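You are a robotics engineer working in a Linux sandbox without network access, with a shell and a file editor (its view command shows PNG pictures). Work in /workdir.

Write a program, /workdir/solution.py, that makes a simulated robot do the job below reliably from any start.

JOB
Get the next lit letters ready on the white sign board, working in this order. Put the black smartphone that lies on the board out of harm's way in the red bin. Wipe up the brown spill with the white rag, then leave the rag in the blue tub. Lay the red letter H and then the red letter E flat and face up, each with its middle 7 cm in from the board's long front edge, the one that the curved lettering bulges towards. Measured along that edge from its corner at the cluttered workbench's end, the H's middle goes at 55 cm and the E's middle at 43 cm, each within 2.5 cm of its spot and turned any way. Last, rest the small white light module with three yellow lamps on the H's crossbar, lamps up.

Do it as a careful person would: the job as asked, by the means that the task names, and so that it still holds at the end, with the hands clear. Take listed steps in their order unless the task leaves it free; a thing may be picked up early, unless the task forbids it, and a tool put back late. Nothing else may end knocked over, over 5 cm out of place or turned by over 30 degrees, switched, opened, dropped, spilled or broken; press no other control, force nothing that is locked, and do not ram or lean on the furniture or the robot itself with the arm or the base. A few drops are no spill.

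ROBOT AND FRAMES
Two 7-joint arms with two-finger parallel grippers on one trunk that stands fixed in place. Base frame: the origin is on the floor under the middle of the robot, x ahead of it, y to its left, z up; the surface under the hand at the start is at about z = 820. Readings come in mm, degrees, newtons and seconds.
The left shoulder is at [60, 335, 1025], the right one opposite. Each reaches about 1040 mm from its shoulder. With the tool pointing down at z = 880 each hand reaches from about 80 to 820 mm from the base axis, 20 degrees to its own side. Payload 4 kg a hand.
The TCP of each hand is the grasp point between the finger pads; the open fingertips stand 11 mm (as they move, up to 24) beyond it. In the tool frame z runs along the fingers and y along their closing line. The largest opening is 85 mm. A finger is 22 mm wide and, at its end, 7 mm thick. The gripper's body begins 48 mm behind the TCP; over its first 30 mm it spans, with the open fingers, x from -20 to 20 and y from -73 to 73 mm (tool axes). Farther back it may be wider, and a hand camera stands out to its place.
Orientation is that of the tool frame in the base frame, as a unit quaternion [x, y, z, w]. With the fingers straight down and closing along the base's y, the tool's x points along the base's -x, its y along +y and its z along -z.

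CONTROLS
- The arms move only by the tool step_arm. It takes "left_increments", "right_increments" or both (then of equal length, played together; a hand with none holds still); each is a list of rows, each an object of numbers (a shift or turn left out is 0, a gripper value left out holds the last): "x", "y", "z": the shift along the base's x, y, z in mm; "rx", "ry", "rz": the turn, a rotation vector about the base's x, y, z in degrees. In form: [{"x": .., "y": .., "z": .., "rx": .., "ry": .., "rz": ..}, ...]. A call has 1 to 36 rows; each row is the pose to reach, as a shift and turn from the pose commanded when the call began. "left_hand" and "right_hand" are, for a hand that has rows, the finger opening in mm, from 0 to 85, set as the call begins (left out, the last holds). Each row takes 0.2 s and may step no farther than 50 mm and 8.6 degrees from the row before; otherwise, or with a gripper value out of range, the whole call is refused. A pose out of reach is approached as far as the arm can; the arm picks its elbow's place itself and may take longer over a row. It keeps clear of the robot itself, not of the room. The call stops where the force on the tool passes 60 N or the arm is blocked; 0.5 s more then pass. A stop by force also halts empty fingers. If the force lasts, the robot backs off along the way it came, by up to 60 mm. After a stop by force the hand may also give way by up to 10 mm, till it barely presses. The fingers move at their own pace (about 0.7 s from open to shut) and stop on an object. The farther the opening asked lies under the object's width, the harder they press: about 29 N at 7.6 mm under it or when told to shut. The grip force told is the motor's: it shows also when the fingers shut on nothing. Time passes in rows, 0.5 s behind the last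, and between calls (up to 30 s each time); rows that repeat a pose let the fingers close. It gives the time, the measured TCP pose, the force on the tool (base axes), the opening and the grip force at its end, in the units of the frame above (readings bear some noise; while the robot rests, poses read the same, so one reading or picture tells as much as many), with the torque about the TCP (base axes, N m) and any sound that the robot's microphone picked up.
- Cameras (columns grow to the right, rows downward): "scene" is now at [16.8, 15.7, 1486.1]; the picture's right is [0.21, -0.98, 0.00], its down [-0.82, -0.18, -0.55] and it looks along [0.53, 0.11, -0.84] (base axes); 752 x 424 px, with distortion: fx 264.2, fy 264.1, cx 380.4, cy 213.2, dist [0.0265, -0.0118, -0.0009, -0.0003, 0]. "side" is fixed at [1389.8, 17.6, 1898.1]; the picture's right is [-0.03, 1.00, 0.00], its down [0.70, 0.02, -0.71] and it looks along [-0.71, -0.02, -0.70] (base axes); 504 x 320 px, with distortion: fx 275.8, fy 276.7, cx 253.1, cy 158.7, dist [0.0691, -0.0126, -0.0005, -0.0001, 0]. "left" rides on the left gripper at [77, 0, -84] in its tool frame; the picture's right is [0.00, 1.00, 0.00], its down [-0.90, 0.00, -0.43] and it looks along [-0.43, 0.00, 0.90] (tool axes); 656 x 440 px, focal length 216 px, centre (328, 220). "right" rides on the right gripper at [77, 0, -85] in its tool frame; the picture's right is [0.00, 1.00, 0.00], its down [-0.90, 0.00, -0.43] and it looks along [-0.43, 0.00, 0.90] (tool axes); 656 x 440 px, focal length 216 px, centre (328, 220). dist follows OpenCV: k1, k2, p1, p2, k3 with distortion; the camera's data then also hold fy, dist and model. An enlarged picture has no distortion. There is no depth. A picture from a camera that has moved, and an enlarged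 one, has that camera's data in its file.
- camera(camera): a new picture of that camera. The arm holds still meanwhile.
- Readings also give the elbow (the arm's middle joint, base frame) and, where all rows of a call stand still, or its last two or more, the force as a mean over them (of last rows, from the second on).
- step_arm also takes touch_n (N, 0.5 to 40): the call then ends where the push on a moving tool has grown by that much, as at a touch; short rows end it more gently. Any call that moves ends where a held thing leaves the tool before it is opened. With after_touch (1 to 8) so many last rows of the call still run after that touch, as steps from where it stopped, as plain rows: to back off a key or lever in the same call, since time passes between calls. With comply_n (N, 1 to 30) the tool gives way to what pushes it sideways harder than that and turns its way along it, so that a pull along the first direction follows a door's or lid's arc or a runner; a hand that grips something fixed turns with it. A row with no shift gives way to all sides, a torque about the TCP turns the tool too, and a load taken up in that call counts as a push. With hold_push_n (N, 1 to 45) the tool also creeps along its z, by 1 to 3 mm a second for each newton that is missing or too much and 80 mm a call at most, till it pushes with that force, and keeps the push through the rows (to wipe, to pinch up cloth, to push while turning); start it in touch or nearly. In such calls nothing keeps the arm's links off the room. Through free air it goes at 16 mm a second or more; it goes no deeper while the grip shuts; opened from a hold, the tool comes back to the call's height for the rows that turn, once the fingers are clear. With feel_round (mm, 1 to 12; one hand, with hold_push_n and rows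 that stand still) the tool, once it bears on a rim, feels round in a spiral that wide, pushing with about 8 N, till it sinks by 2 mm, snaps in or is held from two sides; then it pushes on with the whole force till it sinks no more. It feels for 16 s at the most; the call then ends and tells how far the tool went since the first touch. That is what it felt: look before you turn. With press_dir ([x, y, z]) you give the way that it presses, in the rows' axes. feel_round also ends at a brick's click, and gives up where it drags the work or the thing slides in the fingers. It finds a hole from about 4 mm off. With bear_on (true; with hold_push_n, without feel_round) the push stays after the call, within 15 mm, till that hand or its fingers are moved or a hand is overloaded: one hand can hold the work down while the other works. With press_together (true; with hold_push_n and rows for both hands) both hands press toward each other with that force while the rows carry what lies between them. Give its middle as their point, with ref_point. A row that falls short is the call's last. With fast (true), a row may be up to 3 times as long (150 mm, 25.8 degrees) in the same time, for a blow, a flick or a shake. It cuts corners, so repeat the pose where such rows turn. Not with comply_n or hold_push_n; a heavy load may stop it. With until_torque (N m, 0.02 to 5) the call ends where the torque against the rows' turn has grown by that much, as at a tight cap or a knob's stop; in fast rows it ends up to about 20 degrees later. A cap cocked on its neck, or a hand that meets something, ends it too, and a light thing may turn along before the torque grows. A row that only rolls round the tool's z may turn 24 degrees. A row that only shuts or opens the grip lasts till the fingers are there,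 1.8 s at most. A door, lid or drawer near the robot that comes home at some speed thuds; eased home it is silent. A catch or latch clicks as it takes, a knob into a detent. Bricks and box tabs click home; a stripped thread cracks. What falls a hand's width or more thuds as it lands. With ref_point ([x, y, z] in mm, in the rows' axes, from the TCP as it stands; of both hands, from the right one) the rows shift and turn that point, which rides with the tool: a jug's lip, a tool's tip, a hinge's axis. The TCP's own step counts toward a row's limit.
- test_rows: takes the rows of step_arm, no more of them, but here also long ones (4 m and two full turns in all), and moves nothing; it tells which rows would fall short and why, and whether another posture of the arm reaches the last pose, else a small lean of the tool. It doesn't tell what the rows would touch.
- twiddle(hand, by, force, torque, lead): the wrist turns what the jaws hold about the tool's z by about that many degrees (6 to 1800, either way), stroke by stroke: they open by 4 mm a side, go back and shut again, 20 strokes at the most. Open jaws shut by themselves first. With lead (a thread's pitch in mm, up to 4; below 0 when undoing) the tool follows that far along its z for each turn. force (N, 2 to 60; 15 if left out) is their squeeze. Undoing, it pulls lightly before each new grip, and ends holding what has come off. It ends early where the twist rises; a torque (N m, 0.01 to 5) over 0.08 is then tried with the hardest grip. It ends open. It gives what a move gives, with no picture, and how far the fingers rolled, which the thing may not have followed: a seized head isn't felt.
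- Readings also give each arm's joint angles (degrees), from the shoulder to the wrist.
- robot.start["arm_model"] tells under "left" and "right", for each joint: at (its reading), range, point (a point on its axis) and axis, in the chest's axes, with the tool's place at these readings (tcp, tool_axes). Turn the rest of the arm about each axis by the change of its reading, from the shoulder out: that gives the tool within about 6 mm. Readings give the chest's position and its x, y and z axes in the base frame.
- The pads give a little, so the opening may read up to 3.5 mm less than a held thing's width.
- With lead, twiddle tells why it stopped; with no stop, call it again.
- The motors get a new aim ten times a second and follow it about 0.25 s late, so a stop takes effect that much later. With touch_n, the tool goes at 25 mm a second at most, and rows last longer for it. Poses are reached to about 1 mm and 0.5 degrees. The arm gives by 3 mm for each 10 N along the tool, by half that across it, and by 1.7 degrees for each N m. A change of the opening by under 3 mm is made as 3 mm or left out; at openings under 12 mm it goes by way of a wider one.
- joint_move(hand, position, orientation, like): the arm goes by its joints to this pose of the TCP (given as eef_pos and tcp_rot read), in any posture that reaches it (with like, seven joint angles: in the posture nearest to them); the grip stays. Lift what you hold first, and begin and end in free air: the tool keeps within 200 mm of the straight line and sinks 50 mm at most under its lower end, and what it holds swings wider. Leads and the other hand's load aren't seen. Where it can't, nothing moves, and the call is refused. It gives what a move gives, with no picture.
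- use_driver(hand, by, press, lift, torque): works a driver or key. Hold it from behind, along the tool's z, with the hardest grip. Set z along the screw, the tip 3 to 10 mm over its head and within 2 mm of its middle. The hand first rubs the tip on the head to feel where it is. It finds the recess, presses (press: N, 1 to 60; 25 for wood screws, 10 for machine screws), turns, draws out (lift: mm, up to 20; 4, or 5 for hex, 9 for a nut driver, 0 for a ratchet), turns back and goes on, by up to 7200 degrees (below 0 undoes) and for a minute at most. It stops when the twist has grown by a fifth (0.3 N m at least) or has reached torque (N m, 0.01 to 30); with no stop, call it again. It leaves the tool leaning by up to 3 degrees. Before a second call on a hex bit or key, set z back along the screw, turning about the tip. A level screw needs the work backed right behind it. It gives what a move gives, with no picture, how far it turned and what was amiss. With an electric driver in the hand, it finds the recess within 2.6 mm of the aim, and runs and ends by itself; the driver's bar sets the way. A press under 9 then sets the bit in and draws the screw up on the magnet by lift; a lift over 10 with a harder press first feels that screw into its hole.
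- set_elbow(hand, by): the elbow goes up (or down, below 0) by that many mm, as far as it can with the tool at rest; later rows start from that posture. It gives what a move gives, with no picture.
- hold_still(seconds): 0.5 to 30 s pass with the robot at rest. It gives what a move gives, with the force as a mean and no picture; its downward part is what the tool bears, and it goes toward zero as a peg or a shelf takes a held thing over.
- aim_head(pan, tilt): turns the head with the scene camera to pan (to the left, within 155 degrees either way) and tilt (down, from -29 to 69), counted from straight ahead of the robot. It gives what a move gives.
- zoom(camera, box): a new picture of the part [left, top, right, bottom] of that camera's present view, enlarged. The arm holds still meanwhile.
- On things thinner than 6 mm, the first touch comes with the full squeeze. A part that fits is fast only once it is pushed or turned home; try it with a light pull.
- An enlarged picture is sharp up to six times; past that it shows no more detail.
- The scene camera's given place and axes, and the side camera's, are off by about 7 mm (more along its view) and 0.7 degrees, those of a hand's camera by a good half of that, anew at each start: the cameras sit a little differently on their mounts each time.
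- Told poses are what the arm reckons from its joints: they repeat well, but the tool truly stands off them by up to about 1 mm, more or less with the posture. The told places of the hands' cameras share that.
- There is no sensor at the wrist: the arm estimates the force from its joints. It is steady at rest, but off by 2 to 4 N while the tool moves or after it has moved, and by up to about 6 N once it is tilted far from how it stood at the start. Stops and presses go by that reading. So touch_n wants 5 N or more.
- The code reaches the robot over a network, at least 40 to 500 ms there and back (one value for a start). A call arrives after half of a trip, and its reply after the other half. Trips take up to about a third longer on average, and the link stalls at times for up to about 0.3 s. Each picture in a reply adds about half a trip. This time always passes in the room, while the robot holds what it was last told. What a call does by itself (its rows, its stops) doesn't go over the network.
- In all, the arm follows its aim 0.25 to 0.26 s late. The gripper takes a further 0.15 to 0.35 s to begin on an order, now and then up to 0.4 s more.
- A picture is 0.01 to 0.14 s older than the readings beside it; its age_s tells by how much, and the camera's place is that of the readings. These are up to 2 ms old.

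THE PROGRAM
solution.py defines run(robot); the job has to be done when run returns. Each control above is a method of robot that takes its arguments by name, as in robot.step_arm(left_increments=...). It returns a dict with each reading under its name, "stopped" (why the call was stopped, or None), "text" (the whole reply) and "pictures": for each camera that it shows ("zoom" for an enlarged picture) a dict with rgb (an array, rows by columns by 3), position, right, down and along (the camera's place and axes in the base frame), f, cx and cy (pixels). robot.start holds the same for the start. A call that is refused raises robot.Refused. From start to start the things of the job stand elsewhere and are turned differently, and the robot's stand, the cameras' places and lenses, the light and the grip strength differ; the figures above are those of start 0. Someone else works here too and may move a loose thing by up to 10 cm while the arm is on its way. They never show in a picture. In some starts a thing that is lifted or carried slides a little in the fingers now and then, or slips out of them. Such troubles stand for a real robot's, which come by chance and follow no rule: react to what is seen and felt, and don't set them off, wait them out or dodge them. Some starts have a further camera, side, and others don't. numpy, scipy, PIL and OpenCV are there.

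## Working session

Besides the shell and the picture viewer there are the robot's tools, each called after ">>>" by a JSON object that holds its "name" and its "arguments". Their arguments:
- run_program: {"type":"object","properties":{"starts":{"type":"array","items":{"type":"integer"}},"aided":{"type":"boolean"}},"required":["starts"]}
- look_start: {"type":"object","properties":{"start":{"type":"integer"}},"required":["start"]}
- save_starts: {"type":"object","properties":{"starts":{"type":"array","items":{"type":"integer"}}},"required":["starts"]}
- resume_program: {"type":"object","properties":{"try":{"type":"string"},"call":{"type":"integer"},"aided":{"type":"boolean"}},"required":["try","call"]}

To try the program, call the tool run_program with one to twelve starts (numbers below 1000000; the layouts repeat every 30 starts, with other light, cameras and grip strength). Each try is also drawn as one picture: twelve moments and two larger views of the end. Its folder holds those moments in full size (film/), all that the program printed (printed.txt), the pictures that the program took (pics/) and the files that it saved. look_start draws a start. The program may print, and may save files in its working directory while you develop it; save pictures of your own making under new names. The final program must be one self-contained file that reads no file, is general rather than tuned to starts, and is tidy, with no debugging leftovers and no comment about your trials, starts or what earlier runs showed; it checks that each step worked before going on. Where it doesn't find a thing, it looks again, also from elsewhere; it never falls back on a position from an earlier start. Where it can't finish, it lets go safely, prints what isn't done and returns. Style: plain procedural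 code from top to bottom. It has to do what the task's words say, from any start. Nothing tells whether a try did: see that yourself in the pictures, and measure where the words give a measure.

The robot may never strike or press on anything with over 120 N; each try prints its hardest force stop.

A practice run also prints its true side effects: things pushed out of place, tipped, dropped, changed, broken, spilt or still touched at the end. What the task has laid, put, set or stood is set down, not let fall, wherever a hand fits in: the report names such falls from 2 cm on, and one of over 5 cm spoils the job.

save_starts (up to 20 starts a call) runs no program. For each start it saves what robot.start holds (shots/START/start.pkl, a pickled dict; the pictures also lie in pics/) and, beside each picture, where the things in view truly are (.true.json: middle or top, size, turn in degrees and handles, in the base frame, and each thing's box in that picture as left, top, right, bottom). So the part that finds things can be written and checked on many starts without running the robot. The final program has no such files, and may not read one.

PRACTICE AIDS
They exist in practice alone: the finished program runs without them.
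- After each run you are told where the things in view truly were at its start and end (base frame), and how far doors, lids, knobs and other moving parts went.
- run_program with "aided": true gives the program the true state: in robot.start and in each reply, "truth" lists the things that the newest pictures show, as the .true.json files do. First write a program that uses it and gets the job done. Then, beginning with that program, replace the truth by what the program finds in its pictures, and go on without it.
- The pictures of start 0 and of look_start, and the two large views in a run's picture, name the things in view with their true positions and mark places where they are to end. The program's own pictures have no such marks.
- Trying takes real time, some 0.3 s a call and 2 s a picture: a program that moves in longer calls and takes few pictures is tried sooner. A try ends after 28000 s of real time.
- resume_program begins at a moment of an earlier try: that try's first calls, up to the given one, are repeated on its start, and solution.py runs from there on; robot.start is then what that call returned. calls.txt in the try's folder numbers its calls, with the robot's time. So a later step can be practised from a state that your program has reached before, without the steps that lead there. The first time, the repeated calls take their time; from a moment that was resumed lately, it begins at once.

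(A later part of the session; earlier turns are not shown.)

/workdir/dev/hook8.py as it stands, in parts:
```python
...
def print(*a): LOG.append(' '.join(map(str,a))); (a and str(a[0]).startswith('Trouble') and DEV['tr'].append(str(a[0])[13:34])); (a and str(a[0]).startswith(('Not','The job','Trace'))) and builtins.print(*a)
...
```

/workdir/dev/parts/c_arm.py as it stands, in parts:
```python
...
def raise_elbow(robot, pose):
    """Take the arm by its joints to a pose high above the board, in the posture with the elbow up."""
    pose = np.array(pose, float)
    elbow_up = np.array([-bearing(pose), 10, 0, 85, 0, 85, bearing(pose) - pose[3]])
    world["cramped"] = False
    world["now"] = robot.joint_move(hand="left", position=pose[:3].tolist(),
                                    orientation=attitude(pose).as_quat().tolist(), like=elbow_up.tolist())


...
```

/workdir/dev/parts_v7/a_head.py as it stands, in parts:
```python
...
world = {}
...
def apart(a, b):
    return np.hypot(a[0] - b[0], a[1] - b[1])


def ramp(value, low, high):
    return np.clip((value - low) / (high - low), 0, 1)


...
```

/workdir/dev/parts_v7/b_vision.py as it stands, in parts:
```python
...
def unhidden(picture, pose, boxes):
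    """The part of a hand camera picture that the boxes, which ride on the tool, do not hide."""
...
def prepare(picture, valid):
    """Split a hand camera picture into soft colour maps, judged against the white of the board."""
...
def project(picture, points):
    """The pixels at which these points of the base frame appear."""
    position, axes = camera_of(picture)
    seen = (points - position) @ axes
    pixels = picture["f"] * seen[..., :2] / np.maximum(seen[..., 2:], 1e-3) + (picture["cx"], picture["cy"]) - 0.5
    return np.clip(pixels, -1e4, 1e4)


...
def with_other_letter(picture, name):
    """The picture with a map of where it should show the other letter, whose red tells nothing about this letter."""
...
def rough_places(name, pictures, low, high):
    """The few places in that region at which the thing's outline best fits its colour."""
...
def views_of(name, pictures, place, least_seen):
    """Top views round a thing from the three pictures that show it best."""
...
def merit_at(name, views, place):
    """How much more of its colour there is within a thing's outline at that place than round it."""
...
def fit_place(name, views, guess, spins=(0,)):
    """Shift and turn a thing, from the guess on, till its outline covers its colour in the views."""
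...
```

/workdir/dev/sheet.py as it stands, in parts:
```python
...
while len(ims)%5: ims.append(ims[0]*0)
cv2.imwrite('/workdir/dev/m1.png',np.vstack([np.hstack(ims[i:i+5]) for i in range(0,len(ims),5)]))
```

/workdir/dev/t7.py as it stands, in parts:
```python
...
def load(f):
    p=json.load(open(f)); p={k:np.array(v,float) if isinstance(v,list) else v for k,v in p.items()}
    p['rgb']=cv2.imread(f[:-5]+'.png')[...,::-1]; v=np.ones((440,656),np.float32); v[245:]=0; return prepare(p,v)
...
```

>>> {"name": "run_program", "arguments": {"starts": [555,548,551,549,547,546], "aided": true}}

```text
start 555: the program ran to its end; ended at 1187 s after 863 calls; force stops 0; side effects: none; picture: runs/049_start555/film.png
truly, at the start (base frame, mm): black smartphone middle [717.0, 274.0, 825.0], turned -120.0 degrees; parts bin middle [937.0, 580.0, 882.0], turned 111.0 degrees; white rag middle [555.0, 98.0, 827.0], its own corners [[487.0, 93.0, 822.0], [508.0, 68.0, 821.0], [590.0, 41.0, 821.0], [558.0, 39.0, 827.0]], 52% lying open; blue plastic tub middle [732.0, 74.0, 843.0], turned -173.0 degrees; red letter h middle [347.0, 514.0, 825.0], turned -90.0 degrees; sign board top [640.0, 150.0, 820.0], turned -90.0 degrees; red letter e middle [288.0, 256.0, 825.0], turned -90.0 degrees; light module middle [241.0, 177.0, 822.0], turned -116.0 degrees; curled blue liner scrap middle [405.0, -169.0, 834.0], its own corners [[438.0, -242.0, 837.0], [435.0, -139.0, 829.0], [439.0, -137.0, 827.0], [438.0, -237.0, 837.0]], 66% lying open; blue backing liner middle [535.0, -140.0, 829.0], its own corners [[462.0, -129.0, 826.0], [880.0, -4.0, 823.0], [880.0, -4.0, 829.0], [461.0, -133.0, 822.0]], 99% lying open; self-adhesive light strip middle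 [534.0, -140.0, 829.0], its own corners [[502.0, -145.0, 821.0], [881.0, -5.0, 823.0], [881.0, -5.0, 829.0], [501.0, -150.0, 821.0]], 98% lying open
truly, at the end (base frame, mm): black smartphone middle [717.0, 274.0, 825.0], turned -120.0 degrees; parts bin middle [937.0, 580.0, 882.0], turned 111.0 degrees; white rag middle [555.0, 98.0, 827.0], its own corners [[487.0, 93.0, 822.0], [508.0, 68.0, 821.0], [590.0, 41.0, 821.0], [558.0, 39.0, 827.0]], 52% lying open; blue plastic tub middle [732.0, 74.0, 843.0], turned -173.0 degrees; red letter h middle [297.0, 89.0, 825.0], turned -140.0 degrees; sign board top [640.0, 150.0, 820.0], turned -90.0 degrees; red letter e middle [299.0, -33.0, 825.0], turned 61.0 degrees; light module middle [297.0, 88.0, 832.0], turned -141.0 degrees; curled blue liner scrap middle [405.0, -169.0, 834.0], its own corners [[438.0, -242.0, 837.0], [435.0, -139.0, 829.0], [439.0, -137.0, 827.0], [438.0, -237.0, 837.0]], 66% lying open; self-adhesive light strip middle [534.0, -140.0, 829.0], its own corners [[502.0, -145.0, 821.0], [881.0, -5.0, 823.0], [881.0, -5.0, 829.0], [501.0, -150.0, 821.0]], 98% lying open; blue backing liner middle [535.0, -140.0, 829.0], its own corners [[462.0, -129.0, 826.0], [880.0, -4.0, 823.0], [880.0, -4.0, 829.0], [461.0, -133.0, 822.0]], 99% lying open
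truly, parts that move: black smartphone side button slides from 0 (shut) to 1 (open) mm: -0 at the start, -0 to -0 on the way, -0 at the end
0 #28 drop [-3 31] 15 ok 71s off 1 z 832 ['module is no longer i']
1 #46 drop [13 -6] -66 ok 57s off 1 z 832 []
2 #58 drop [ 2 39] 68 ok 51s off 4 z 832 []
3 #70 drop [51  6] 67 ok 114s off 1 z 832 []
4 #98 drop [-14  40] 78 ok 194s off 1 z 832 ['module is no longer i']
5 #128 drop [-49  35] 54 ok 180s off 1 z 832 []
6 #162 drop [ 3 15] -81 ok 64s off 3 z 832 ['module is no longer i']
7 #176 drop [-52  13] 28 ok 108s off 1 z 832 []
8 #204 drop [ 33 -23] 65 ok 49s off 1 z 832 []
9 #216 drop [ -6 -24] -9 ok 50s off 0 z 832 []
10 #228 drop [-30  40] -67 ok 57s off 1 z 832 []
11 #240 drop [ 29 -17] -27 ok 53s off 1 z 832 []
The job is done.

start 548: the program ran to its end; ended at 1170 s after 821 calls; force stops 0; side effects: none; picture: runs/049_start548/film.png
truly, at the start (base frame, mm): black smartphone middle [649.0, 462.0, 825.0], turned -88.0 degrees; parts bin middle [682.0, 745.0, 882.0], turned 154.0 degrees; white rag middle [505.0, 248.0, 827.0], its own corners [[437.0, 243.0, 822.0], [458.0, 218.0, 821.0], [540.0, 191.0, 821.0], [508.0, 189.0, 827.0]], 52% lying open; blue plastic tub middle [674.0, 309.0, 843.0], turned 39.0 degrees; red letter h middle [278.0, 708.0, 825.0], turned -90.0 degrees; sign board top [590.0, 300.0, 820.0], turned -90.0 degrees; red letter e middle [259.0, 431.0, 826.0], turned -90.0 degrees; light module middle [423.0, 359.0, 822.0], turned 61.0 degrees; blue backing liner middle [485.0, 10.0, 829.0], its own corners [[412.0, 21.0, 826.0], [830.0, 146.0, 823.0], [830.0, 146.0, 829.0], [411.0, 17.0, 822.0]], 99% lying open; self-adhesive light strip middle [484.0,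 10.0, 829.0], its own corners [[452.0, 5.0, 821.0], [831.0, 145.0, 823.0], [831.0, 145.0, 829.0], [451.0, 0.0, 821.0]], 98% lying open; curled blue liner scrap middle [355.0, -19.0, 834.0], its own corners [[388.0, -92.0, 837.0], [385.0, 11.0, 829.0], [389.0, 13.0, 827.0], [388.0, -87.0, 837.0]], 66% lying open
truly, at the end (base frame, mm): black smartphone middle [649.0, 462.0, 825.0], turned -88.0 degrees; parts bin middle [682.0, 745.0, 882.0], turned 154.0 degrees; white rag middle [505.0, 248.0, 827.0], its own corners [[437.0, 243.0, 822.0], [458.0, 218.0, 821.0], [540.0, 191.0, 821.0], [508.0, 189.0, 827.0]], 52% lying open; blue plastic tub middle [674.0, 309.0, 843.0], turned 39.0 degrees; red letter h middle [248.0, 238.0, 826.0], turned -130.0 degrees; sign board top [590.0, 300.0, 820.0], turned -90.0 degrees; red letter e middle [248.0, 119.0, 825.0], turned -140.0 degrees; light module middle [247.0, 239.0, 833.0], turned -131.0 degrees; curled blue liner scrap middle [355.0, -19.0, 834.0], its own corners [[388.0, -92.0, 837.0], [385.0, 11.0, 829.0], [389.0, 13.0, 827.0], [388.0, -87.0, 837.0]], 66% lying open; self-adhesive light strip middle [484.0, 10.0, 829.0], its own corners [[452.0, 5.0, 821.0], [831.0, 145.0, 823.0], [831.0, 145.0, 829.0], [451.0, 0.0, 821.0]], 98% lying open; blue backing liner middle [485.0, 10.0, 829.0], its own corners [[412.0, 21.0, 826.0], [830.0, 146.0, 823.0], [830.0, 146.0, 829.0], [411.0, 17.0, 822.0]], 99% lying open
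0 #27 drop [-22 -23] 81 ok 57s off 1 z 833 []
1 #39 drop [-22  -1] -9 ok 117s off 2 z 832 []
2 #67 drop [ -7 -19] -58 ok 47s off 1 z 832 []
3 #79 drop [17  0] 73 ok 49s off 1 z 832 []
4 #91 drop [ 7 29] 46 ok 54s off 1 z 832 []
5 #103 drop [32 37] 26 ok 123s off 1 z 832 []
6 #121 drop [-16 -17] 27 ok 55s off 1 z 832 []
7 #133 drop [46 43] -5 ok 122s off 1 z 833 []
8 #161 drop [-6 19] -68 ok 61s off 2 z 832 []
9 #173 drop [ 33 -34] 62 ok 54s off 3 z 832 []
10 #185 drop [-25 -41] -40 ok 141s off 2 z 832 ['module is no longer i']
11 #210 drop [ 25 -34] -41 ok 152s off 1 z 833 ['module has been moved']
The job is done.

start 551: the program ran to its end; ended at 1164 s after 783 calls; force stops 0; side effects: none; picture: runs/049_start551/film.png
truly, at the start (base frame, mm): black smartphone middle [642.0, 477.0, 825.0], turned -112.0 degrees; parts bin middle [637.0, 752.0, 883.0], turned -65.0 degrees; white rag middle [455.0, 198.0, 827.0], its own corners [[387.0, 193.0, 822.0], [408.0, 168.0, 821.0], [490.0, 141.0, 821.0], [458.0, 139.0, 827.0]], 52% lying open; blue plastic tub middle [610.0, 194.0, 843.0], turned 11.0 degrees; red letter h middle [240.0, 732.0, 825.0], turned -90.0 degrees; sign board top [540.0, 250.0, 820.0], turned -90.0 degrees; red letter e middle [203.0, 453.0, 825.0], turned -90.0 degrees; light module middle [349.0, 365.0, 822.0], turned 121.0 degrees; blue backing liner middle [435.0, -40.0, 829.0], its own corners [[362.0, -29.0, 826.0], [780.0, 96.0, 823.0], [780.0, 96.0, 829.0], [361.0, -33.0, 822.0]], 99% lying open; self-adhesive light strip middle [434.0, -40.0, 829.0], its own corners [[402.0, -45.0, 821.0], [781.0, 95.0, 823.0], [781.0, 95.0, 829.0], [401.0, -50.0, 821.0]], 98% lying open; curled blue liner scrap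 middle [305.0, -69.0, 834.0], its own corners [[338.0, -142.0, 837.0], [335.0, -39.0, 829.0], [339.0, -37.0, 827.0], [338.0, -137.0, 837.0]], 66% lying open
truly, at the end (base frame, mm): black smartphone middle [642.0, 477.0, 825.0], turned -112.0 degrees; parts bin middle [637.0, 752.0, 883.0], turned -65.0 degrees; white rag middle [455.0, 198.0, 827.0], its own corners [[387.0, 193.0, 822.0], [408.0, 168.0, 821.0], [490.0, 141.0, 821.0], [458.0, 139.0, 827.0]], 52% lying open; blue plastic tub middle [610.0, 194.0, 843.0], turned 11.0 degrees; red letter h middle [198.0, 187.0, 825.0], turned -140.0 degrees; sign board top [540.0, 250.0, 820.0], turned -90.0 degrees; red letter e middle [199.0, 66.0, 825.0], turned 110.0 degrees; light module middle [196.0, 185.0, 832.0], turned -139.0 degrees; curled blue liner scrap middle [305.0, -69.0, 834.0], its own corners [[338.0, -142.0, 837.0], [335.0, -39.0, 829.0], [339.0, -37.0, 827.0], [338.0, -137.0, 837.0]], 66% lying open; self-adhesive light strip middle [434.0, -40.0, 829.0], its own corners [[402.0, -45.0, 821.0], [781.0, 95.0, 823.0], [781.0, 95.0, 829.0], [401.0, -50.0, 821.0]], 98% lying open; blue backing liner middle [435.0, -40.0, 829.0], its own corners [[362.0, -29.0, 826.0], [780.0, 96.0, 823.0], [780.0, 96.0, 829.0], [361.0, -33.0, 822.0]], 99% lying open
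0 #33 drop [-11 -40] 41 ok 54s off 2 z 832 []
1 #45 drop [-56  13] 46 ok 125s off 3 z 832 []
2 #63 drop [16 12] -15 ok 56s off 4 z 832 []
3 #75 drop [ 30 -14] -5 ok 115s off 2 z 832 ['nger came down on the', 'H has been moved.']
4 #99 drop [ 41 -29] 86 ok 52s off 1 z 832 []
5 #111 drop [-47  44] 54 ok 122s off 2 z 832 []
6 #139 drop [-18  26] -71 ok 55s off 4 z 832 []
7 #151 drop [-41  32] -86 ok 55s off 3 z 832 []
8 #163 drop [-16  36] -64 ok 50s off 5 z 832 []
9 #175 drop [20 16] 25 ok 58s off 3 z 832 []
10 #187 drop [-20 -21] 61 ok 53s off 2 z 832 []
11 #199 drop [ 31 -10] 22 ok 185s off 3 z 832 []
The job is done.

start 549: the program ran to its end; ended at 1914 s after 1253 calls; force stops 0; side effects: led module tipped; picture: runs/049_start549/film.png
truly, at the start (base frame, mm): black smartphone middle [648.0, 576.0, 825.0], turned 102.0 degrees; parts bin middle [696.0, 845.0, 883.0], turned -22.0 degrees; white rag middle [505.0, 298.0, 827.0], its own corners [[437.0, 293.0, 822.0], [458.0, 268.0, 821.0], [540.0, 241.0, 821.0], [508.0, 239.0, 827.0]], 52% lying open; blue plastic tub middle [670.0, 290.0, 843.0], turned -90.0 degrees; red letter h middle [243.0, 647.0, 825.0], turned -90.0 degrees; sign board top [590.0, 350.0, 820.0], turned -90.0 degrees; red letter e middle [221.0, 414.0, 825.0], turned -90.0 degrees; light module middle [272.0, 548.0, 822.0], turned -29.0 degrees; curled blue liner scrap middle [355.0, 31.0, 834.0], its own corners [[388.0, -42.0, 837.0], [385.0, 61.0, 829.0], [389.0, 63.0, 827.0], [388.0, -37.0, 837.0]], 66% lying open; blue backing liner middle [485.0, 60.0, 829.0], its own corners [[412.0, 71.0, 826.0], [830.0, 196.0, 823.0], [830.0, 196.0, 829.0], [411.0, 67.0, 822.0]], 99% lying open; self-adhesive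 light strip middle [484.0, 60.0, 829.0], its own corners [[452.0, 55.0, 821.0], [831.0, 195.0, 823.0], [831.0, 195.0, 829.0], [451.0, 50.0, 821.0]], 98% lying open
truly, at the end (base frame, mm): black smartphone middle [648.0, 576.0, 825.0], turned 102.0 degrees; parts bin middle [696.0, 845.0, 883.0], turned -22.0 degrees; white rag middle [505.0, 298.0, 827.0], its own corners [[437.0, 293.0, 822.0], [458.0, 268.0, 821.0], [540.0, 241.0, 821.0], [508.0, 239.0, 827.0]], 52% lying open; blue plastic tub middle [670.0, 290.0, 843.0], turned -90.0 degrees; red letter h middle [248.0, 289.0, 825.0], turned -80.0 degrees; sign board top [590.0, 350.0, 820.0], turned -90.0 degrees; red letter e middle [248.0, 169.0, 825.0], turned -129.0 degrees; light module middle [319.0, 307.0, 823.0], turned -92.0 degrees; curled blue liner scrap middle [355.0, 31.0, 834.0], its own corners [[388.0, -42.0, 837.0], [385.0, 61.0, 829.0], [389.0, 63.0, 827.0], [388.0, -37.0, 837.0]], 66% lying open; self-adhesive light strip middle [484.0, 60.0, 829.0], its own corners [[452.0, 55.0, 821.0], [831.0, 195.0, 823.0], [831.0, 195.0, 829.0], [451.0, 50.0, 821.0]], 98% lying open; blue backing liner middle [485.0, 60.0, 829.0], its own corners [[412.0, 71.0, 826.0], [830.0, 196.0, 823.0], [830.0, 196.0, 829.0], [411.0, 67.0, 822.0]], 99% lying open
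0 #27 drop [ 22 -36] 88 ok 192s off 2 z 832 ['module has been moved', 'module has been moved']
1 #69 drop [ 51 -23] -45 ok 136s off 1 z 832 []
2 #97 drop [ 51 -21] 66 ok 61s off 1 z 832 []
3 #109 drop [12 15] 46 ok 76s off 3 z 832 []
4 #123 drop [-33  42] 10 ok 65s off 2 z 832 []
5 #135 drop [-6 37] -42 ok 138s off 3 z 832 []
6 #163 drop [25 18] 76 ok 105s off 2 z 832 []
7 #182 drop [ -6 -20] 42 ok 66s off 2 z 832 []
8 #194 drop [  4 -12] 69 ok 275s off 2 z 832 ['hand finds no way to ', 'hand finds no way to ', 'hand finds no way to ', 'hand finds no way to ']
9 #256 drop [-43 -41] 38 ok 66s off 1 z 832 []
10 #268 drop [46 31] -2 ok 59s off 5 z 832 []
11 #280 drop [51  3] -86 FAILED 528s off 73 z 823 ['hand finds no way to ', 'hand finds no way to ', 'hand finds no way to ', 'hand finds no way to ', 'hand finds no way to ', 'hand finds no way to ', 'hand finds no way to ', 'hand finds no way to ', 'hand finds no way to ', 'hand finds no way to ']
The job is done.

start 547: the program ran to its end; ended at 793 s after 423 calls; force stops 0; side effects: led module tipped; picture: runs/049_start547/film.png
truly, at the start (base frame, mm): black smartphone middle [623.0, 336.0, 825.0], turned -114.0 degrees; parts bin middle [639.0, 766.0, 884.0], turned 150.0 degrees; white rag middle [505.0, 148.0, 827.0], its own corners [[437.0, 143.0, 822.0], [458.0, 118.0, 821.0], [540.0, 91.0, 821.0], [508.0, 89.0, 827.0]], 52% lying open; blue plastic tub middle [678.0, 163.0, 843.0], turned 100.0 degrees; red letter h middle [241.0, 632.0, 825.0], turned -90.0 degrees; sign board top [590.0, 200.0, 820.0], turned -90.0 degrees; red letter e middle [224.0, 427.0, 825.0], turned -90.0 degrees; light module middle [412.0, 304.0, 822.0], turned 73.0 degrees; blue backing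 liner middle [485.0, -90.0, 829.0], its own corners [[412.0, -79.0, 826.0], [830.0, 46.0, 823.0], [830.0, 46.0, 829.0], [411.0, -83.0, 822.0]], 99% lying open; self-adhesive light strip middle [484.0, -90.0, 829.0], its own corners [[452.0, -95.0, 821.0], [831.0, 45.0, 823.0], [831.0, 45.0, 829.0], [451.0, -100.0, 821.0]], 98% lying open; curled blue liner scrap middle [355.0, -119.0, 834.0], its own corners [[388.0, -192.0, 837.0], [385.0, -89.0, 829.0], [389.0, -87.0, 827.0], [388.0, -187.0, 837.0]], 66% lying open
truly, at the end (base frame, mm): black smartphone middle [623.0, 336.0, 825.0], turned -114.0 degrees; parts bin middle [639.0, 766.0, 884.0], turned 150.0 degrees; white rag middle [505.0, 148.0, 827.0], its own corners [[437.0, 143.0, 822.0], [458.0, 118.0, 821.0], [540.0, 91.0, 821.0], [508.0, 89.0, 827.0]], 52% lying open; blue plastic tub middle [678.0, 163.0, 843.0], turned 100.0 degrees; red letter h middle [249.0, 140.0, 825.0], turned -140.0 degrees; sign board top [590.0, 200.0, 820.0], turned -90.0 degrees; red letter e middle [250.0, 19.0, 825.0], turned 110.0 degrees; light module middle [220.0, 173.0, 827.0], turned -55.0 degrees; curled blue liner scrap middle [355.0, -119.0, 834.0], its own corners [[388.0, -192.0, 837.0], [385.0, -89.0, 829.0], [389.0, -87.0, 827.0], [388.0, -187.0, 837.0]], 66% lying open
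truly, parts that move: black smartphone side button slides from 0 (shut) to 1 (open) mm: -0 at the start, -0 to -0 on the way, -0 at the end
0 #26 drop [-1  9] -24 ok 59s off 0 z 832 []
1 #38 drop [41 13] 18 FAILED 586s off 44 z 827 ['module is nowhere to ', 'module is nowhere to ', 'module is nowhere to ', 'module is nowhere to ', 'module is nowhere to ', 'module is nowhere to ', 'module is nowhere to ', 'module is nowhere to ', 'module is nowhere to ', 'module is nowhere to ']
The job is done.

start 546: the program ran to its end; ended at 870 s after 567 calls; force stops 0; side effects: led module tipped; picture: runs/049_start546/film.png
truly, at the start (base frame, mm): black smartphone middle [681.0, 372.0, 825.0], turned -13.0 degrees; parts bin middle [602.0, 655.0, 882.0], turned -11.0 degrees; white rag middle [505.0, 198.0, 827.0], its own corners [[437.0, 193.0, 822.0], [458.0, 168.0, 821.0], [540.0, 141.0, 821.0], [508.0, 139.0, 827.0]], 52% lying open; blue plastic tub middle [670.0, 190.0, 843.0], turned -90.0 degrees; red letter h middle [292.0, 679.0, 825.0], turned -90.0 degrees; sign board top [590.0, 250.0, 820.0], turned -90.0 degrees; red letter e middle [253.0, 431.0, 825.0], turned -90.0 degrees; light module middle [335.0, 534.0, 822.0], turned 91.0 degrees; curled blue liner scrap middle [355.0, -69.0, 834.0], its own corners [[388.0, -142.0, 837.0], [385.0, -39.0, 829.0], [389.0, -37.0, 827.0], [388.0, -137.0, 837.0]], 66% lying open; self-adhesive light strip middle [484.0, -40.0, 829.0], its own corners [[452.0, -45.0, 821.0], [831.0, 95.0, 823.0], [831.0, 95.0, 829.0], [451.0, -50.0, 821.0]], 98% lying open; blue backing liner middle [485.0, -40.0, 829.0], its own corners [[412.0, -29.0, 826.0], [830.0, 96.0, 823.0], [830.0, 96.0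, 829.0], [411.0, -33.0, 822.0]], 99% lying open
truly, at the end (base frame, mm): black smartphone middle [681.0, 372.0, 825.0], turned -13.0 degrees; parts bin middle [602.0, 655.0, 882.0], turned -11.0 degrees; white rag middle [505.0, 198.0, 827.0], its own corners [[437.0, 193.0, 822.0], [458.0, 168.0, 821.0], [540.0, 141.0, 821.0], [508.0, 139.0, 827.0]], 52% lying open; blue plastic tub middle [670.0, 190.0, 843.0], turned -90.0 degrees; red letter h middle [249.0, 189.0, 826.0], turned -131.0 degrees; sign board top [590.0, 250.0, 820.0], turned -90.0 degrees; red letter e middle [249.0, 69.0, 825.0], turned -70.0 degrees; light module middle [295.0, 349.0, 823.0], turned -180.0 degrees
0 #26 drop [-31 -13] -70 ok 116s off 4 z 832 ['H has been moved.']
1 #45 drop [45  1] 31 FAILED 592s off 166 z 823 ['hand finds no way to ', 'hand finds no way to ', 'hand finds no way to ', 'hand finds no way to ', 'hand finds no way to ', 'hand finds no way to ', 'hand finds no way to ', 'hand finds no way to ', 'hand finds no way to ']
The job is done.
```

```bash
cd /workdir/runs; ls -d 049*; for s in 546:1 547:1 549:11; do echo "#### $s"; sed -n "/=== drop ${s#*:}\$/,\$p" 049_start${s%:*}/log.txt | cut -c1-150 | head -42; done
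```

```text
049_start546
049_start547
049_start548
049_start549
049_start551
049_start555
#### 546:1
=== drop 1
  #45 H [246 190 139] moved 1 [0.79, 0.4, 0.37] err 0.8 -0.9 -0.6
  #45 E [250  69 380] moved 0 [0.89, 0.89, 0.43] err 0.5 -0.5 0.3
  #45 module [244 185  53] moved 1 [0.81, 0.28, 0.28] err 0.9 -1.6 0.1
  moved? module [-0.4 -0.2  0. ] 0.82 0.83
  moved? module [-0.4 -0.2  0.6] 0.71 0.72
  opening 14.7
  #48 H [246 190 140] moved 0 [0.92, 0.36, 0.33] err 1.0 -1.2 0.0
  #49 E [250  69  21] moved 0 [0.91, 0.46, 0.02] err 0.8 -0.5 0.6
  #50 module's back [203 212 146] moved 11 [0.86, 0.86, 0.18] err -0.3 -1.8 -0.4
  #51 H [246 190 140] moved 0 [0.88, 0.35, 0.31] err 0.8 -1.4 -0.3
  moved? H [0.5 0.  0. ] 0.89 0.89
H (0, 0, 0, 180, 70, 85, 0, 0) level 0.0
  moved? H [0.3 0.8 0. ] 0.93 0.93
  opening 70.0
H set down 0.7 [370. 260. 836. -15.  -0.   0.]
  #54 H [370 259 165] moved 1 [0.94, 0.36, 0.36] err 0.0 -1.3 0.3
  #55 H [370 259 165] moved 0 [0.94, 0.35, 0.35] err 0.3 -1.3 0.3
  #56 module's back [200 210 146] moved 3 [0.93, 0.93, 0.26] err -0.5 -0.3 -0.4
  #57 H [371 258 165] moved 1 [0.95, 0.95, 0.42] err 0.8 -2.3 -0.3
  #57 E [250  68 380] moved 1 [0.9, 0.89, 0.0] err 1.2 -1.0 -0.3
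  #57 module's back [200 210 146] moved 0 [0.95, 0.95, 0.23] err -0.6 -0.3 -0.4
  moved? module's back [0.2 0.5 0. ] 0.9 0.93
module (0, 0, 0, 180, 15, 36, 0, -6) level 0.2
  moved? module's back [ 0.2  0.2 -0.6] 0.88 0.89
  opening 14.7
module set down 1.5 [298. 350. 845.  -0.  -6.   0.]
  #60 module's back [296 349   0] moved 1 [0.88, 0.33, 0.22] err 0.7 -0.3 0.0
  #61 H [371 258 165] moved 1 [0.89, 0.36, 0.32] err 0.6 -1.6 0.0
  moved? H [-0.8  0.3  0.3] 0.92 0.93
H (0, 0, 0, 180, 70, 85, 0, 0) level 0.1
  moved? H [-0.5  0.5  0.6] 0.94 0.94
  opening 70.0
H set down 1.1 [249. 189. 836. -40.   0.   0.]
  #64 H [249 188 139] moved 1 [0.93, 0.36, 0.35] err 0.3 -1.2 0.4
  #65 E [250  68 380] moved 1 [0.92, 0.92, 0.02] err 0.7 -0.6 0.0
  #66 module's back [296 349   0] moved 0 [0.87, 0.87, 0.87] err 0.7 -0.5 0.0
  #67 H [248 187 139] moved 1 [0.94, 0.39, 0.0] err -0.8 -1.5 0.1
  #67 E [250  68  20] moved 1 [0.92, 0.72, 0.72] err 0.9 -1.2 0.0
  #67 module's back UNSEEN  [0.48, 0.38, 0.31] 
  #68 module's back [296 349   0] moved 0 [0.85, 0.85, 0.84] err 0.9 -0.4 0.0
  #69 H [248 187 139] moved 0 [0.94, 0.36, 0.0] err -0.6 -1.6 0.1
#### 547:1
=== drop 1
  #38 H [250 140 130] moved 0 [0.76, 0.76, 0.39] err 0.5 -0.3 -0.3
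  #38 E UNSEEN  [0.0, 0.0, 0.0] 
  #38 module [250 140  39] moved 1 [0.81, 0.29, 0.29] err 1.0 -0.3 0.4
  moved? module [0.2 0.2 0. ] 0.82 0.82
  moved? module [0.2 0.2 0. ] 0.6 0.6
  opening 14.8
  #41 H [250 140 130] moved 1 [0.92, 0.35, 0.33] err 0.8 0.2 -0.3
  #42 E [251  19 200] moved 0 [0.92, 0.46, 0.01] err 0.8 -0.0 0.0
  #43 module UNSEEN  [0.48, 0.25, 0.25] 
  #44 module UNSEEN  [0.57, 0.26, 0.25] 
  #45 module UNSEEN  [0.49, 0.33, 0.32] 
  #52 module [222 174 128] moved 14 [0.35, 0.1] err 2.4 1.4 2.5
  #53 module UNSEEN  [0.48, 0.28, 0.27] 
Trouble: the module is nowhere to be seen.
  #54 H [250 140 130] moved 0 [0.91, 0.35, 0.32] err 0.5 0.2 0.0
  #55 E [251  19 200] moved 0 [0.92, 0.46, 0.01] err 0.8 0.2 0.0
  #56 module UNSEEN  [0.48, 0.27, 0.25] 
  #57 module UNSEEN  [0.6, 0.3, 0.25] 
  #58 module UNSEEN  [0.54, 0.32, 0.22] 
  #65 module UNSEEN  [0.45, 0.45, 0.14] 
Trouble: the module is nowhere to be seen.
  #66 H [250 140 130] moved 0 [0.92, 0.36, 0.33] err 0.8 0.2 0.0
  #67 E [251  19 200] moved 0 [0.92, 0.46, 0.01] err 0.8 0.2 0.0
  #68 module UNSEEN  [0.5, 0.26, 0.24] 
  #69 module UNSEEN  [0.57, 0.27, 0.27] 
  #70 module UNSEEN  [0.52, 0.26, 0.19] 
  #77 module [222 174 126] moved 0 [0.41, 0.12] err 2.1 1.2 1.2
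  #78 module UNSEEN  [0.49, 0.26, 0.22] 
Trouble: the module is nowhere to be seen.
  #79 H [250 140 130] moved 1 [0.91, 0.36, 0.32] err 0.8 -0.3 0.0
  #80 E [251  19 200] moved 0 [0.92, 0.46, 0.01] err 0.8 -0.0 0.0
  #81 module's back [318 336  61] moved 188 [0.63, 0.48, 0.26] err 97.9 163.3 -63.8
  #82 H UNSEEN  [] 
  #82 E UNSEEN  [] 
  #82 module's back UNSEEN  [0.29, 0.26, 0.25] 
  #83 module's back UNSEEN  [0.27, 0.25, 0.22] 
  #84 module [222 173 127] moved 189 [0.42] err 2.5 -0.3 1.9
  #85 module UNSEEN  [0.47, 0.23, 0.22] 
  #86 module UNSEEN  [0.55, 0.27, 0.26] 
  #87 module UNSEEN  [0.53, 0.31, 0.19] 
  #94 module [222 174 127] moved 1 [0.38, 0.21, 0.17] err 2.2 0.9 1.9
#### 549:11
=== drop 11
  #280 H [248 290  10] moved 1 [0.79, 0.48, 0.34] err -0.2 0.6 0.0
  #280 E [247 170 320] moved 1 [0.96, 0.55, 0.24] err -0.7 1.0 -0.7
  #280 module [243 292  99] moved 1 [0.8, 0.28, 0.28] err -0.7 0.3 -0.2
  moved? module [-0.2  0.   0. ] 0.8 0.8
  moved? module [ 0.  -0.4  0. ] 0.8 0.81
  opening 14.8
  #283 H [248 290  10] moved 0 [0.94, 0.44, 0.36] err -0.5 0.9 0.0
  #284 E [247 170 320] moved 0 [0.95, 0.94, 0.02] err -0.9 0.7 -0.7
  #285 module's back [318 308  88] moved 22 [0.88, 0.4, 0.24] err -1.3 1.4 -0.5
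  #286 H [246 290  10] moved 1 [0.95, 0.28, 0.0] err -1.6 0.6 -0.3
  #286 E [247 170 321] moved 0 [0.93, 0.93, 0.0] err -0.7 0.7 0.2
  #286 module's back UNSEEN  [0.59, 0.49, 0.31] 
  #287 module's back [318 309  87] moved 0 [0.83, 0.37, 0.25] err -1.5 1.7 -1.1
  #288 H [246 290  10] moved 0 [0.95, 0.31, 0.0] err -1.6 0.6 -0.3
  #288 E [247 170 321] moved 0 [0.93, 0.93, 0.0] err -0.8 0.6 -0.4
  #288 module's back UNSEEN  [0.6, 0.46, 0.35] 
  #289 module's back [317 309  87] moved 0 [0.81, 0.39, 0.2] err -1.7 1.7 -1.1
  #290 H [247 290   9] moved 0 [0.94, 0.3, 0.0] err -1.4 0.9 -0.6
  #290 E [247 170 681] moved 0 [0.93, 0.93, 0.0] err -0.8 0.7 -0.1
  #290 module's back UNSEEN  [0.57, 0.49, 0.31] 
  #291 module's back [318 308  87] moved 0 [0.85, 0.3, 0.2] err -1.4 1.4 -1.1
  #292 H [246 290  10] moved 0 [0.95, 0.29, 0.0] err -1.7 0.9 -0.3
  #292 E [247 170 321] moved 0 [0.93, 0.48, 0.0] err -0.8 0.9 -0.1
  #292 module's back UNSEEN  [0.59, 0.47, 0.36] 
  #293 module's back [317 309  87] moved 1 [0.81, 0.35, 0.25] err -1.8 1.7 -1.1
  #294 H [247 290  10] moved 0 [0.95, 0.0, 0.0] err -1.5 0.9 -0.3
  #294 E [247 170 321] moved 0 [0.93, 0.93, 0.93] err -0.6 0.8 0.2
  #294 module's back UNSEEN  [0.57, 0.46, 0.3] 
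  #295 module's back [318 308  87] moved 0 [0.83, 0.31, 0.21] err -1.5 1.4 -1.1
  #296 H [246 290   9] moved 0 [0.94, 0.32, 0.0] err -1.6 0.9 -0.6
  #296 E [247 170 321] moved 0 [0.93, 0.93, 0.0] err -0.8 1.0 -0.1
  #296 module's back UNSEEN  [0.59, 0.46, 0.38] 
  #297 module's back [317 309  87] moved 0 [0.82, 0.36, 0.28] err -1.7 1.7 -1.1
  #298 H [246 290  10] moved 0 [0.95, 0.28, 0.0] err -1.6 0.9 -0.3
  #298 E [247 170 321] moved 0 [0.93, 0.93, 0.93] err -1.1 0.6 -0.1
  #298 module's back UNSEEN  [0.59, 0.44, 0.33] 
  #299 module's back [318 309  87] moved 0 [0.81, 0.4, 0.28] err -1.3 1.7 -1.1
  #300 H [246 290   9] moved 0 [0.95, 0.29, 0.0] err -1.9 0.6 -0.6
  #300 E [247 169 321] moved 0 [0.93, 0.93, 0.93] err -1.4 0.2 0.2
  #300 module's back UNSEEN  [0.56, 0.48, 0.34] 
  #301 module's back [317 308  87] moved 0 [0.83, 0.3, 0.21] err -1.6 1.4 -1.1
```

```bash
cd /workdir/dev; cat > sheet2.py <<'E'
import sys, cv2, numpy as np, glob, pickle
# sheet2.py run:shot,shot,... : crops round the true module
sys.dont_write_bytecode=True
ims=[]
for a in sys.argv[1:]:
    run,ns=a.split(':')
    D=pickle.load(open(glob.glob(f'/workdir/runs/{run}*/dev.pkl')[0],'rb'))
    for n in map(int,ns.split(',')):
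        s=D['shots'][n]; im=s['rgb'][:,:,::-1].copy(); t=[t for t in s['truth'] or [] if t['name']=='light module']
        u,v=328,160
        if t:
            d=np.array(t[0]['centre'])-s['position']; z=d@s['along']; u,v=s['f']*(d@s['right'])/z+s['cx'],s['f']*(d@s['down'])/z+s['cy']
        im=cv2.getRectSubPix(im,(130,130),(float(u),float(v))); im=cv2.resize(im,None,fx=2,fy=2,interpolation=cv2.INTER_CUBIC)
        cv2.putText(im,f'{run[-3:]} #{n} z{t[0]["centre"][2]:.1f}' if t else f'#{n}',(5,18),0,0.55,(0,160,0),2); ims.append(im)
while len(ims)%6: ims.append(ims[0]*0)
cv2.imwrite('/workdir/dev/m1.png',np.vstack([np.hstack(ims[i:i+6]) for i in range(0,len(ims),6)]))
E
python3 sheet2.py 049_start546:49,51,55,60,64,70 049_start547:42,44,45,46,47,48 049_start549:284,286,290,294,298,304
```

```text
(no output)
```

View /workdir/dev/m1.png

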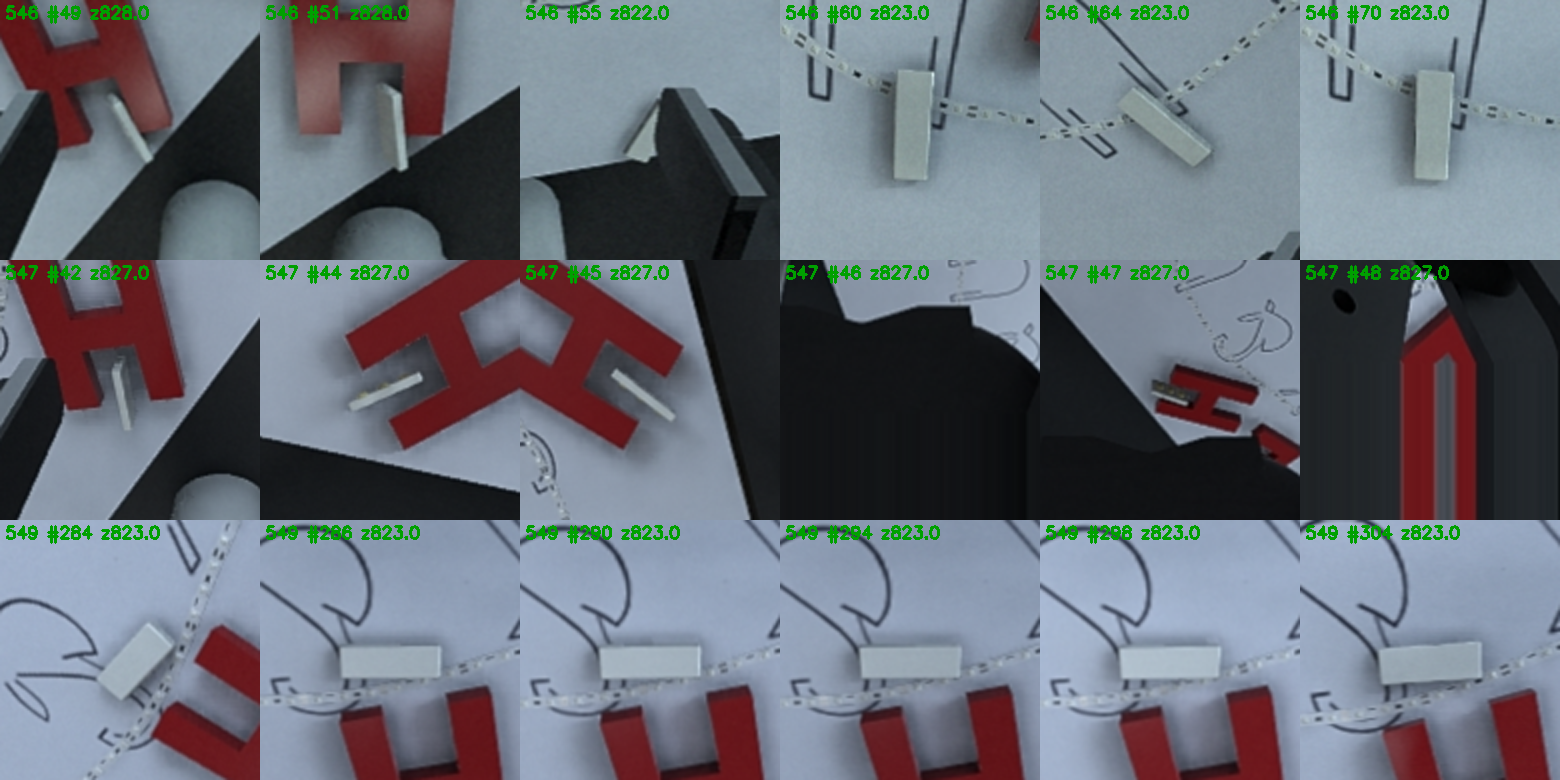

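```bash
cd /workdir/dev; cat > t10.py <<'E'
import sys; sys.dont_write_bytecode=True
sys.path.insert(0,'/workdir')
import numpy as np, cv2, pickle, glob, solution as S
ims=[]
for a in sys.argv[1:]:
    run,ns=a.split(':')
    D=pickle.load(open(glob.glob(f'/workdir/runs/{run}*/dev.pkl')[0],'rb'))
    for n in map(int,ns.split(',')):
        s=D['shots'][n]; S.world.update(D['world'],mount=s['mount'],at=s['at'])
        p=S.prepare(s,S.unhidden(s,s['pose'],s['boxes'][:-2]))
        t=[t for t in s['truth'] if t['name']=='light module'][0]
        u,v=S.project(p,np.array([t['centre']],float))[0]
        col=[s['rgb'][:,:,::-1].copy()]+[cv2.cvtColor(np.clip(m,0,255).astype(np.uint8),cv2.COLOR_GRAY2BGR) for m in (128+p['tint']*1500,p['cream']*255*p['valid'])]
        col=[cv2.resize(cv2.getRectSubPix(c,(130,100),(float(u),float(v))),None,fx=2,fy=2) for c in col]
        cv2.putText(col[0],f'{run[-3:]} #{n}',(5,18),0,0.55,(0,160,0),2); ims.append(np.vstack(col))
cv2.imwrite('m1.png',np.hstack(ims))
E
python3 t10.py 049_start546:66,67 049_start549:285,286 049_start547:43,44; cd ../runs; sed -n "/=== drop 0\$/,/=== drop 1\$/p" 049_start549/log.txt | grep -v " [HE] " | cut -c1-120 | head -30;  sed -n "/=== drop 11\$/,\$p" 049_start548/log.txt | grep -v " [HE] " | cut -c1-120 | head -20
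```

```text
=== drop 0
  #27 module [246 290  80] moved 0 [0.79, 0.27, 0.27] err -1.0 0.1 0.0
  moved? module [0. 0. 0.] 0.81 0.81
  moved? module [ 0.  -0.2  0. ] 0.82 0.82
  opening 44.0
  #32 module [235 339  76] moved 9 [0.85, 0.29, 0.28] err 1.0 0.8 -4.4
  #33 module [236 339  68] moved 1 [0.81, 0.28, 0.27] err 2.0 0.6 -11.9
  moved? module [-0.5  4.6  9.4] 0.22 0.64
  #35 module [235 342  78] moved 4 [0.6, 0.44, 0.29] err 1.3 4.2 -1.9
  moved? module [  1.6  -3.5 -13.1] 0.15 0.76
  moved? module [  1.9  -3.7 -16.9] 0.11 0.77
Trouble: the module has been moved.
  #40 module [235 339  76] moved 3 [0.86, 0.28, 0.28] err 0.9 1.4 -3.8
  #41 module [235 343  79] moved 3 [0.54, 0.42, 0.29] err 0.7 4.7 -0.6
  moved? module [-0.2  1.4  0.6] 0.49 0.55
  moved? module [0.5 4.8 1.2] 0.19 0.38
Trouble: the module has been moved.
  #46 module [235 339  76] moved 3 [0.86, 0.29, 0.28] err 0.9 1.5 -3.8
H (-28, -25, 0, 180, 20, 36, 6, 0) level 0.2
  opening 20.0
H set down 0.9 [361. 426. 844.  15.  -0.   0.]
  #52 module [249 374  88] moved 37 [0.83, 0.28, 0.27] err -0.6 0.8 0.5
  #53 module [249 375  88] moved 1 [0.75, 0.26, 0.26] err -1.1 1.8 0.5
  moved? module [0.  0.4 0. ] 0.72 0.72
module (0, 0, 0, 0, 15, 36, 0, -12) level -0.1
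  moved? module [ 0.   0.7 -0.6] 0.59 0.6
  opening 14.8
module set down -0.2 [254. 473. 846.  30. -12.   0.]
  #56 module [249 470  30] moved 1 [0.83, 0.27, 0.27] err -0.3 1.0 0.0
H (0, 0, 0, 0, 70, 85, 0, -6) level -0.1
=== drop 11
  #210 module [238 248  52] moved 1 [0.79, 0.26, 0.26] err -0.2 -0.1 -0.1
  moved? module [-0.2 -0.2  0. ] 0.79 0.8
  moved? module [ 0.2 -0.2  0. ] 0.81 0.81
  opening 44.0
  #215 module [247 299  80] moved 10 [0.83, 0.28, 0.28] err 0.5 0.6 -1.0
  #216 module [249 305  82] moved 7 [0.41, 0.22, 0.22] err 1.6 7.2 1.5
  moved? module [0.  2.1 0. ] 0.35 0.38
module (13, 0, 0, 0, 15, 26, 8.25, -20) level -0.2
  moved? module [-0.5  0.   1.9] 0.23 0.23
Trouble: the module has been moved.
  #221 module [247 299  80] moved 6 [0.84, 0.28, 0.28] err 0.5 0.8 -1.0
H (0, 0, 0, 180, 70, 85, 0, -12) level -0.3
  opening 70.0
H set down 1.7 [343. 350. 838.  -0. -12.   0.]
  #227 module [261 315 102] moved 21 [0.81, 0.27, 0.27] err -0.4 -0.2 0.5
  #228 module [261 315 102] moved 0 [0.76, 0.26, 0.25] err -0.2 -0.2 0.5
  moved? module [0.4 0.2 0. ] 0.78 0.8
module (0, 0, 0, 270, 44, 62, 4, -4) level 0.0
  moved? module [0.4 0.4 0. ] 0.79 0.81
```

View /workdir/dev/m1.png

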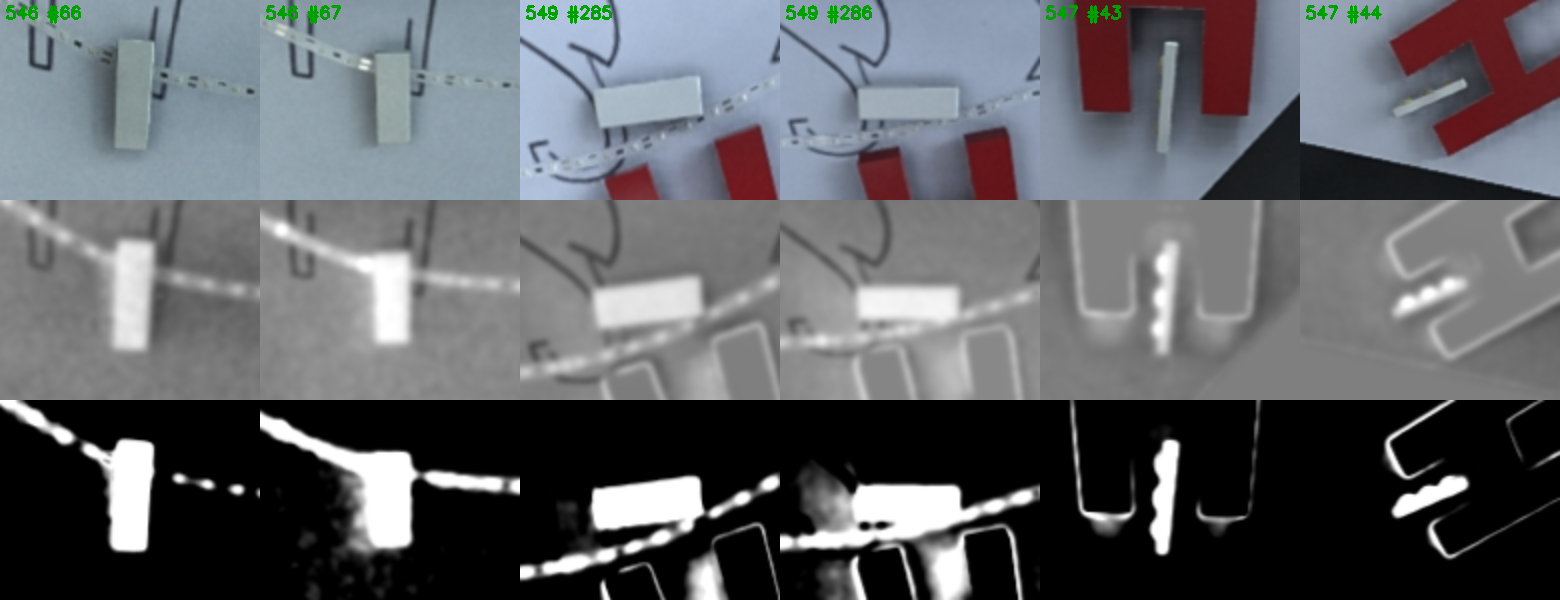

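```bash
cd /workdir/dev; cat > t11.py <<'E'
import sys; sys.dont_write_bytecode=True
sys.path.insert(0,'/workdir')
import numpy as np, cv2, pickle, glob, re, solution as S
from multiprocessing import Pool
def job(d):
    try: D=pickle.load(open(d+'/dev.pkl','rb'))
    except Exception: return ''
    ns=[int(m) for m in re.findall(r"#(\d+) module's back",open(d+'/log.txt').read())]
    if not ns: return ''
    ns=sorted(set(ns)); ns=ns[:8]+ns[8::9][:3]
    out={k:[] for k in range(4)}
    for n in ns:
        s=D['shots'][n]; S.world.update(D['world'],mount=s['mount'],at=s['at'])
        p=S.with_other_letter(S.prepare(s,S.unhidden(s,s['pose'],s['boxes'][:-2])),'module')
        t=[t for t in s['truth'] or [] if t['name']=='light module']
        if not t: continue
        c=np.array(t[0]['centre'],float)
        for k,(a,b) in enumerate([(0.01,0.03),(0.02,0.045),(0.028,0.05),(0.035,0.06)]):
            q=dict(p,cream=S.ramp(p['tint'],a,b)*(1-p['solid'])); best=fp=0; nm="module's back"
            for pl in S.rough_places(nm,[q],c[:2]-120,c[:2]+120):
                for _ in range(2):
                    v=S.views_of(nm,[q],pl,0.5); pl=S.fit_place(nm,v,pl,(0,))
                m=S.merit_at(nm,v,pl)
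                if S.apart(pl,c)<10: best=max(best,m)
                else: fp=max(fp,m)
            out[k].append('%2d/%2d'%(best*100,fp*100))
    return d[-12:]+'\n'+'\n'.join('  '+' '.join(out[k]) for k in out)
with Pool(6) as P:
    for r in P.map(job,sorted(glob.glob('/workdir/runs/0[2-4]*'))):
        if r: print(r)
E
python3 t11.py
```

```text
037_start502
  89/19 91/19 76/57
  92/35 92/35 90/36
  89/33 89/30 91/31
  81/22 81/22 86/26
037_start504
  
  
  
  
049_start546
  86/19 93/24 94/ 0 87/32 87/ 0 45/38 84/ 0 49/29 88/ 0 50/26 47/38
  84/ 0 88/ 0 91/ 0 89/ 0 89/ 0 73/ 0 89/ 0 74/ 0 90/ 0 72/ 0 73/ 0
  81/ 0 84/ 0 86/ 0 86/ 0 86/ 0 80/ 0 87/ 0 79/ 0 87/ 0 80/ 0 80/ 0
  75/ 0 75/ 0 79/ 0 79/ 0 79/ 0 82/ 0 81/ 0 81/ 0 80/ 0 82/ 0 81/ 0
049_start547
  47/60  0/21 53/21
  39/22  0/ 0 55/ 0
  34/19  0/ 0  0/54
  27/ 0  0/ 0  0/49
049_start548
  83/43 87/32 89/20 79/ 0
  91/ 0 90/ 0 87/ 0 83/ 0
  88/ 0 87/ 0 84/ 0 82/ 0
  79/ 0 79/ 0 76/ 0 78/ 0
049_start549
  87/39 60/48 82/36 60/45 81/37 57/49 84/29 59/46 80/35 82/31 59/47
  90/ 0 76/10 86/ 0 77/14 85/ 0 75/23 87/ 0 75/19 85/ 0 86/ 0 76/ 0
  88/ 0 81/ 0 84/ 0 80/ 0 85/ 0 80/ 0 84/ 0 79/ 0 85/ 0 85/ 0 80/ 0
  82/ 0 79/ 0 77/ 0 79/ 0 79/ 0 79/ 0 78/ 0 78/ 0 79/ 0 78/ 0 78/ 0
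049_start551
  90/ 0 81/28 89/ 0 95/21 95/38 92/10
  92/ 0 80/ 0 92/ 0 93/33 93/35 92/24
  90/ 0 77/ 0 93/ 0 90/ 0 89/ 0 89/ 0
  85/ 0 72/ 0 92/ 0 83/ 0 83/ 0 83/ 0
049_start555
  88/36 74/28 81/ 0 64/35 87/25
  92/30 80/ 0 88/ 0 79/ 0 94/ 0
  90/24 80/ 0 88/ 0 82/ 0 93/ 0
  83/ 0 75/ 0 83/ 0 81/ 0 89/ 0
```

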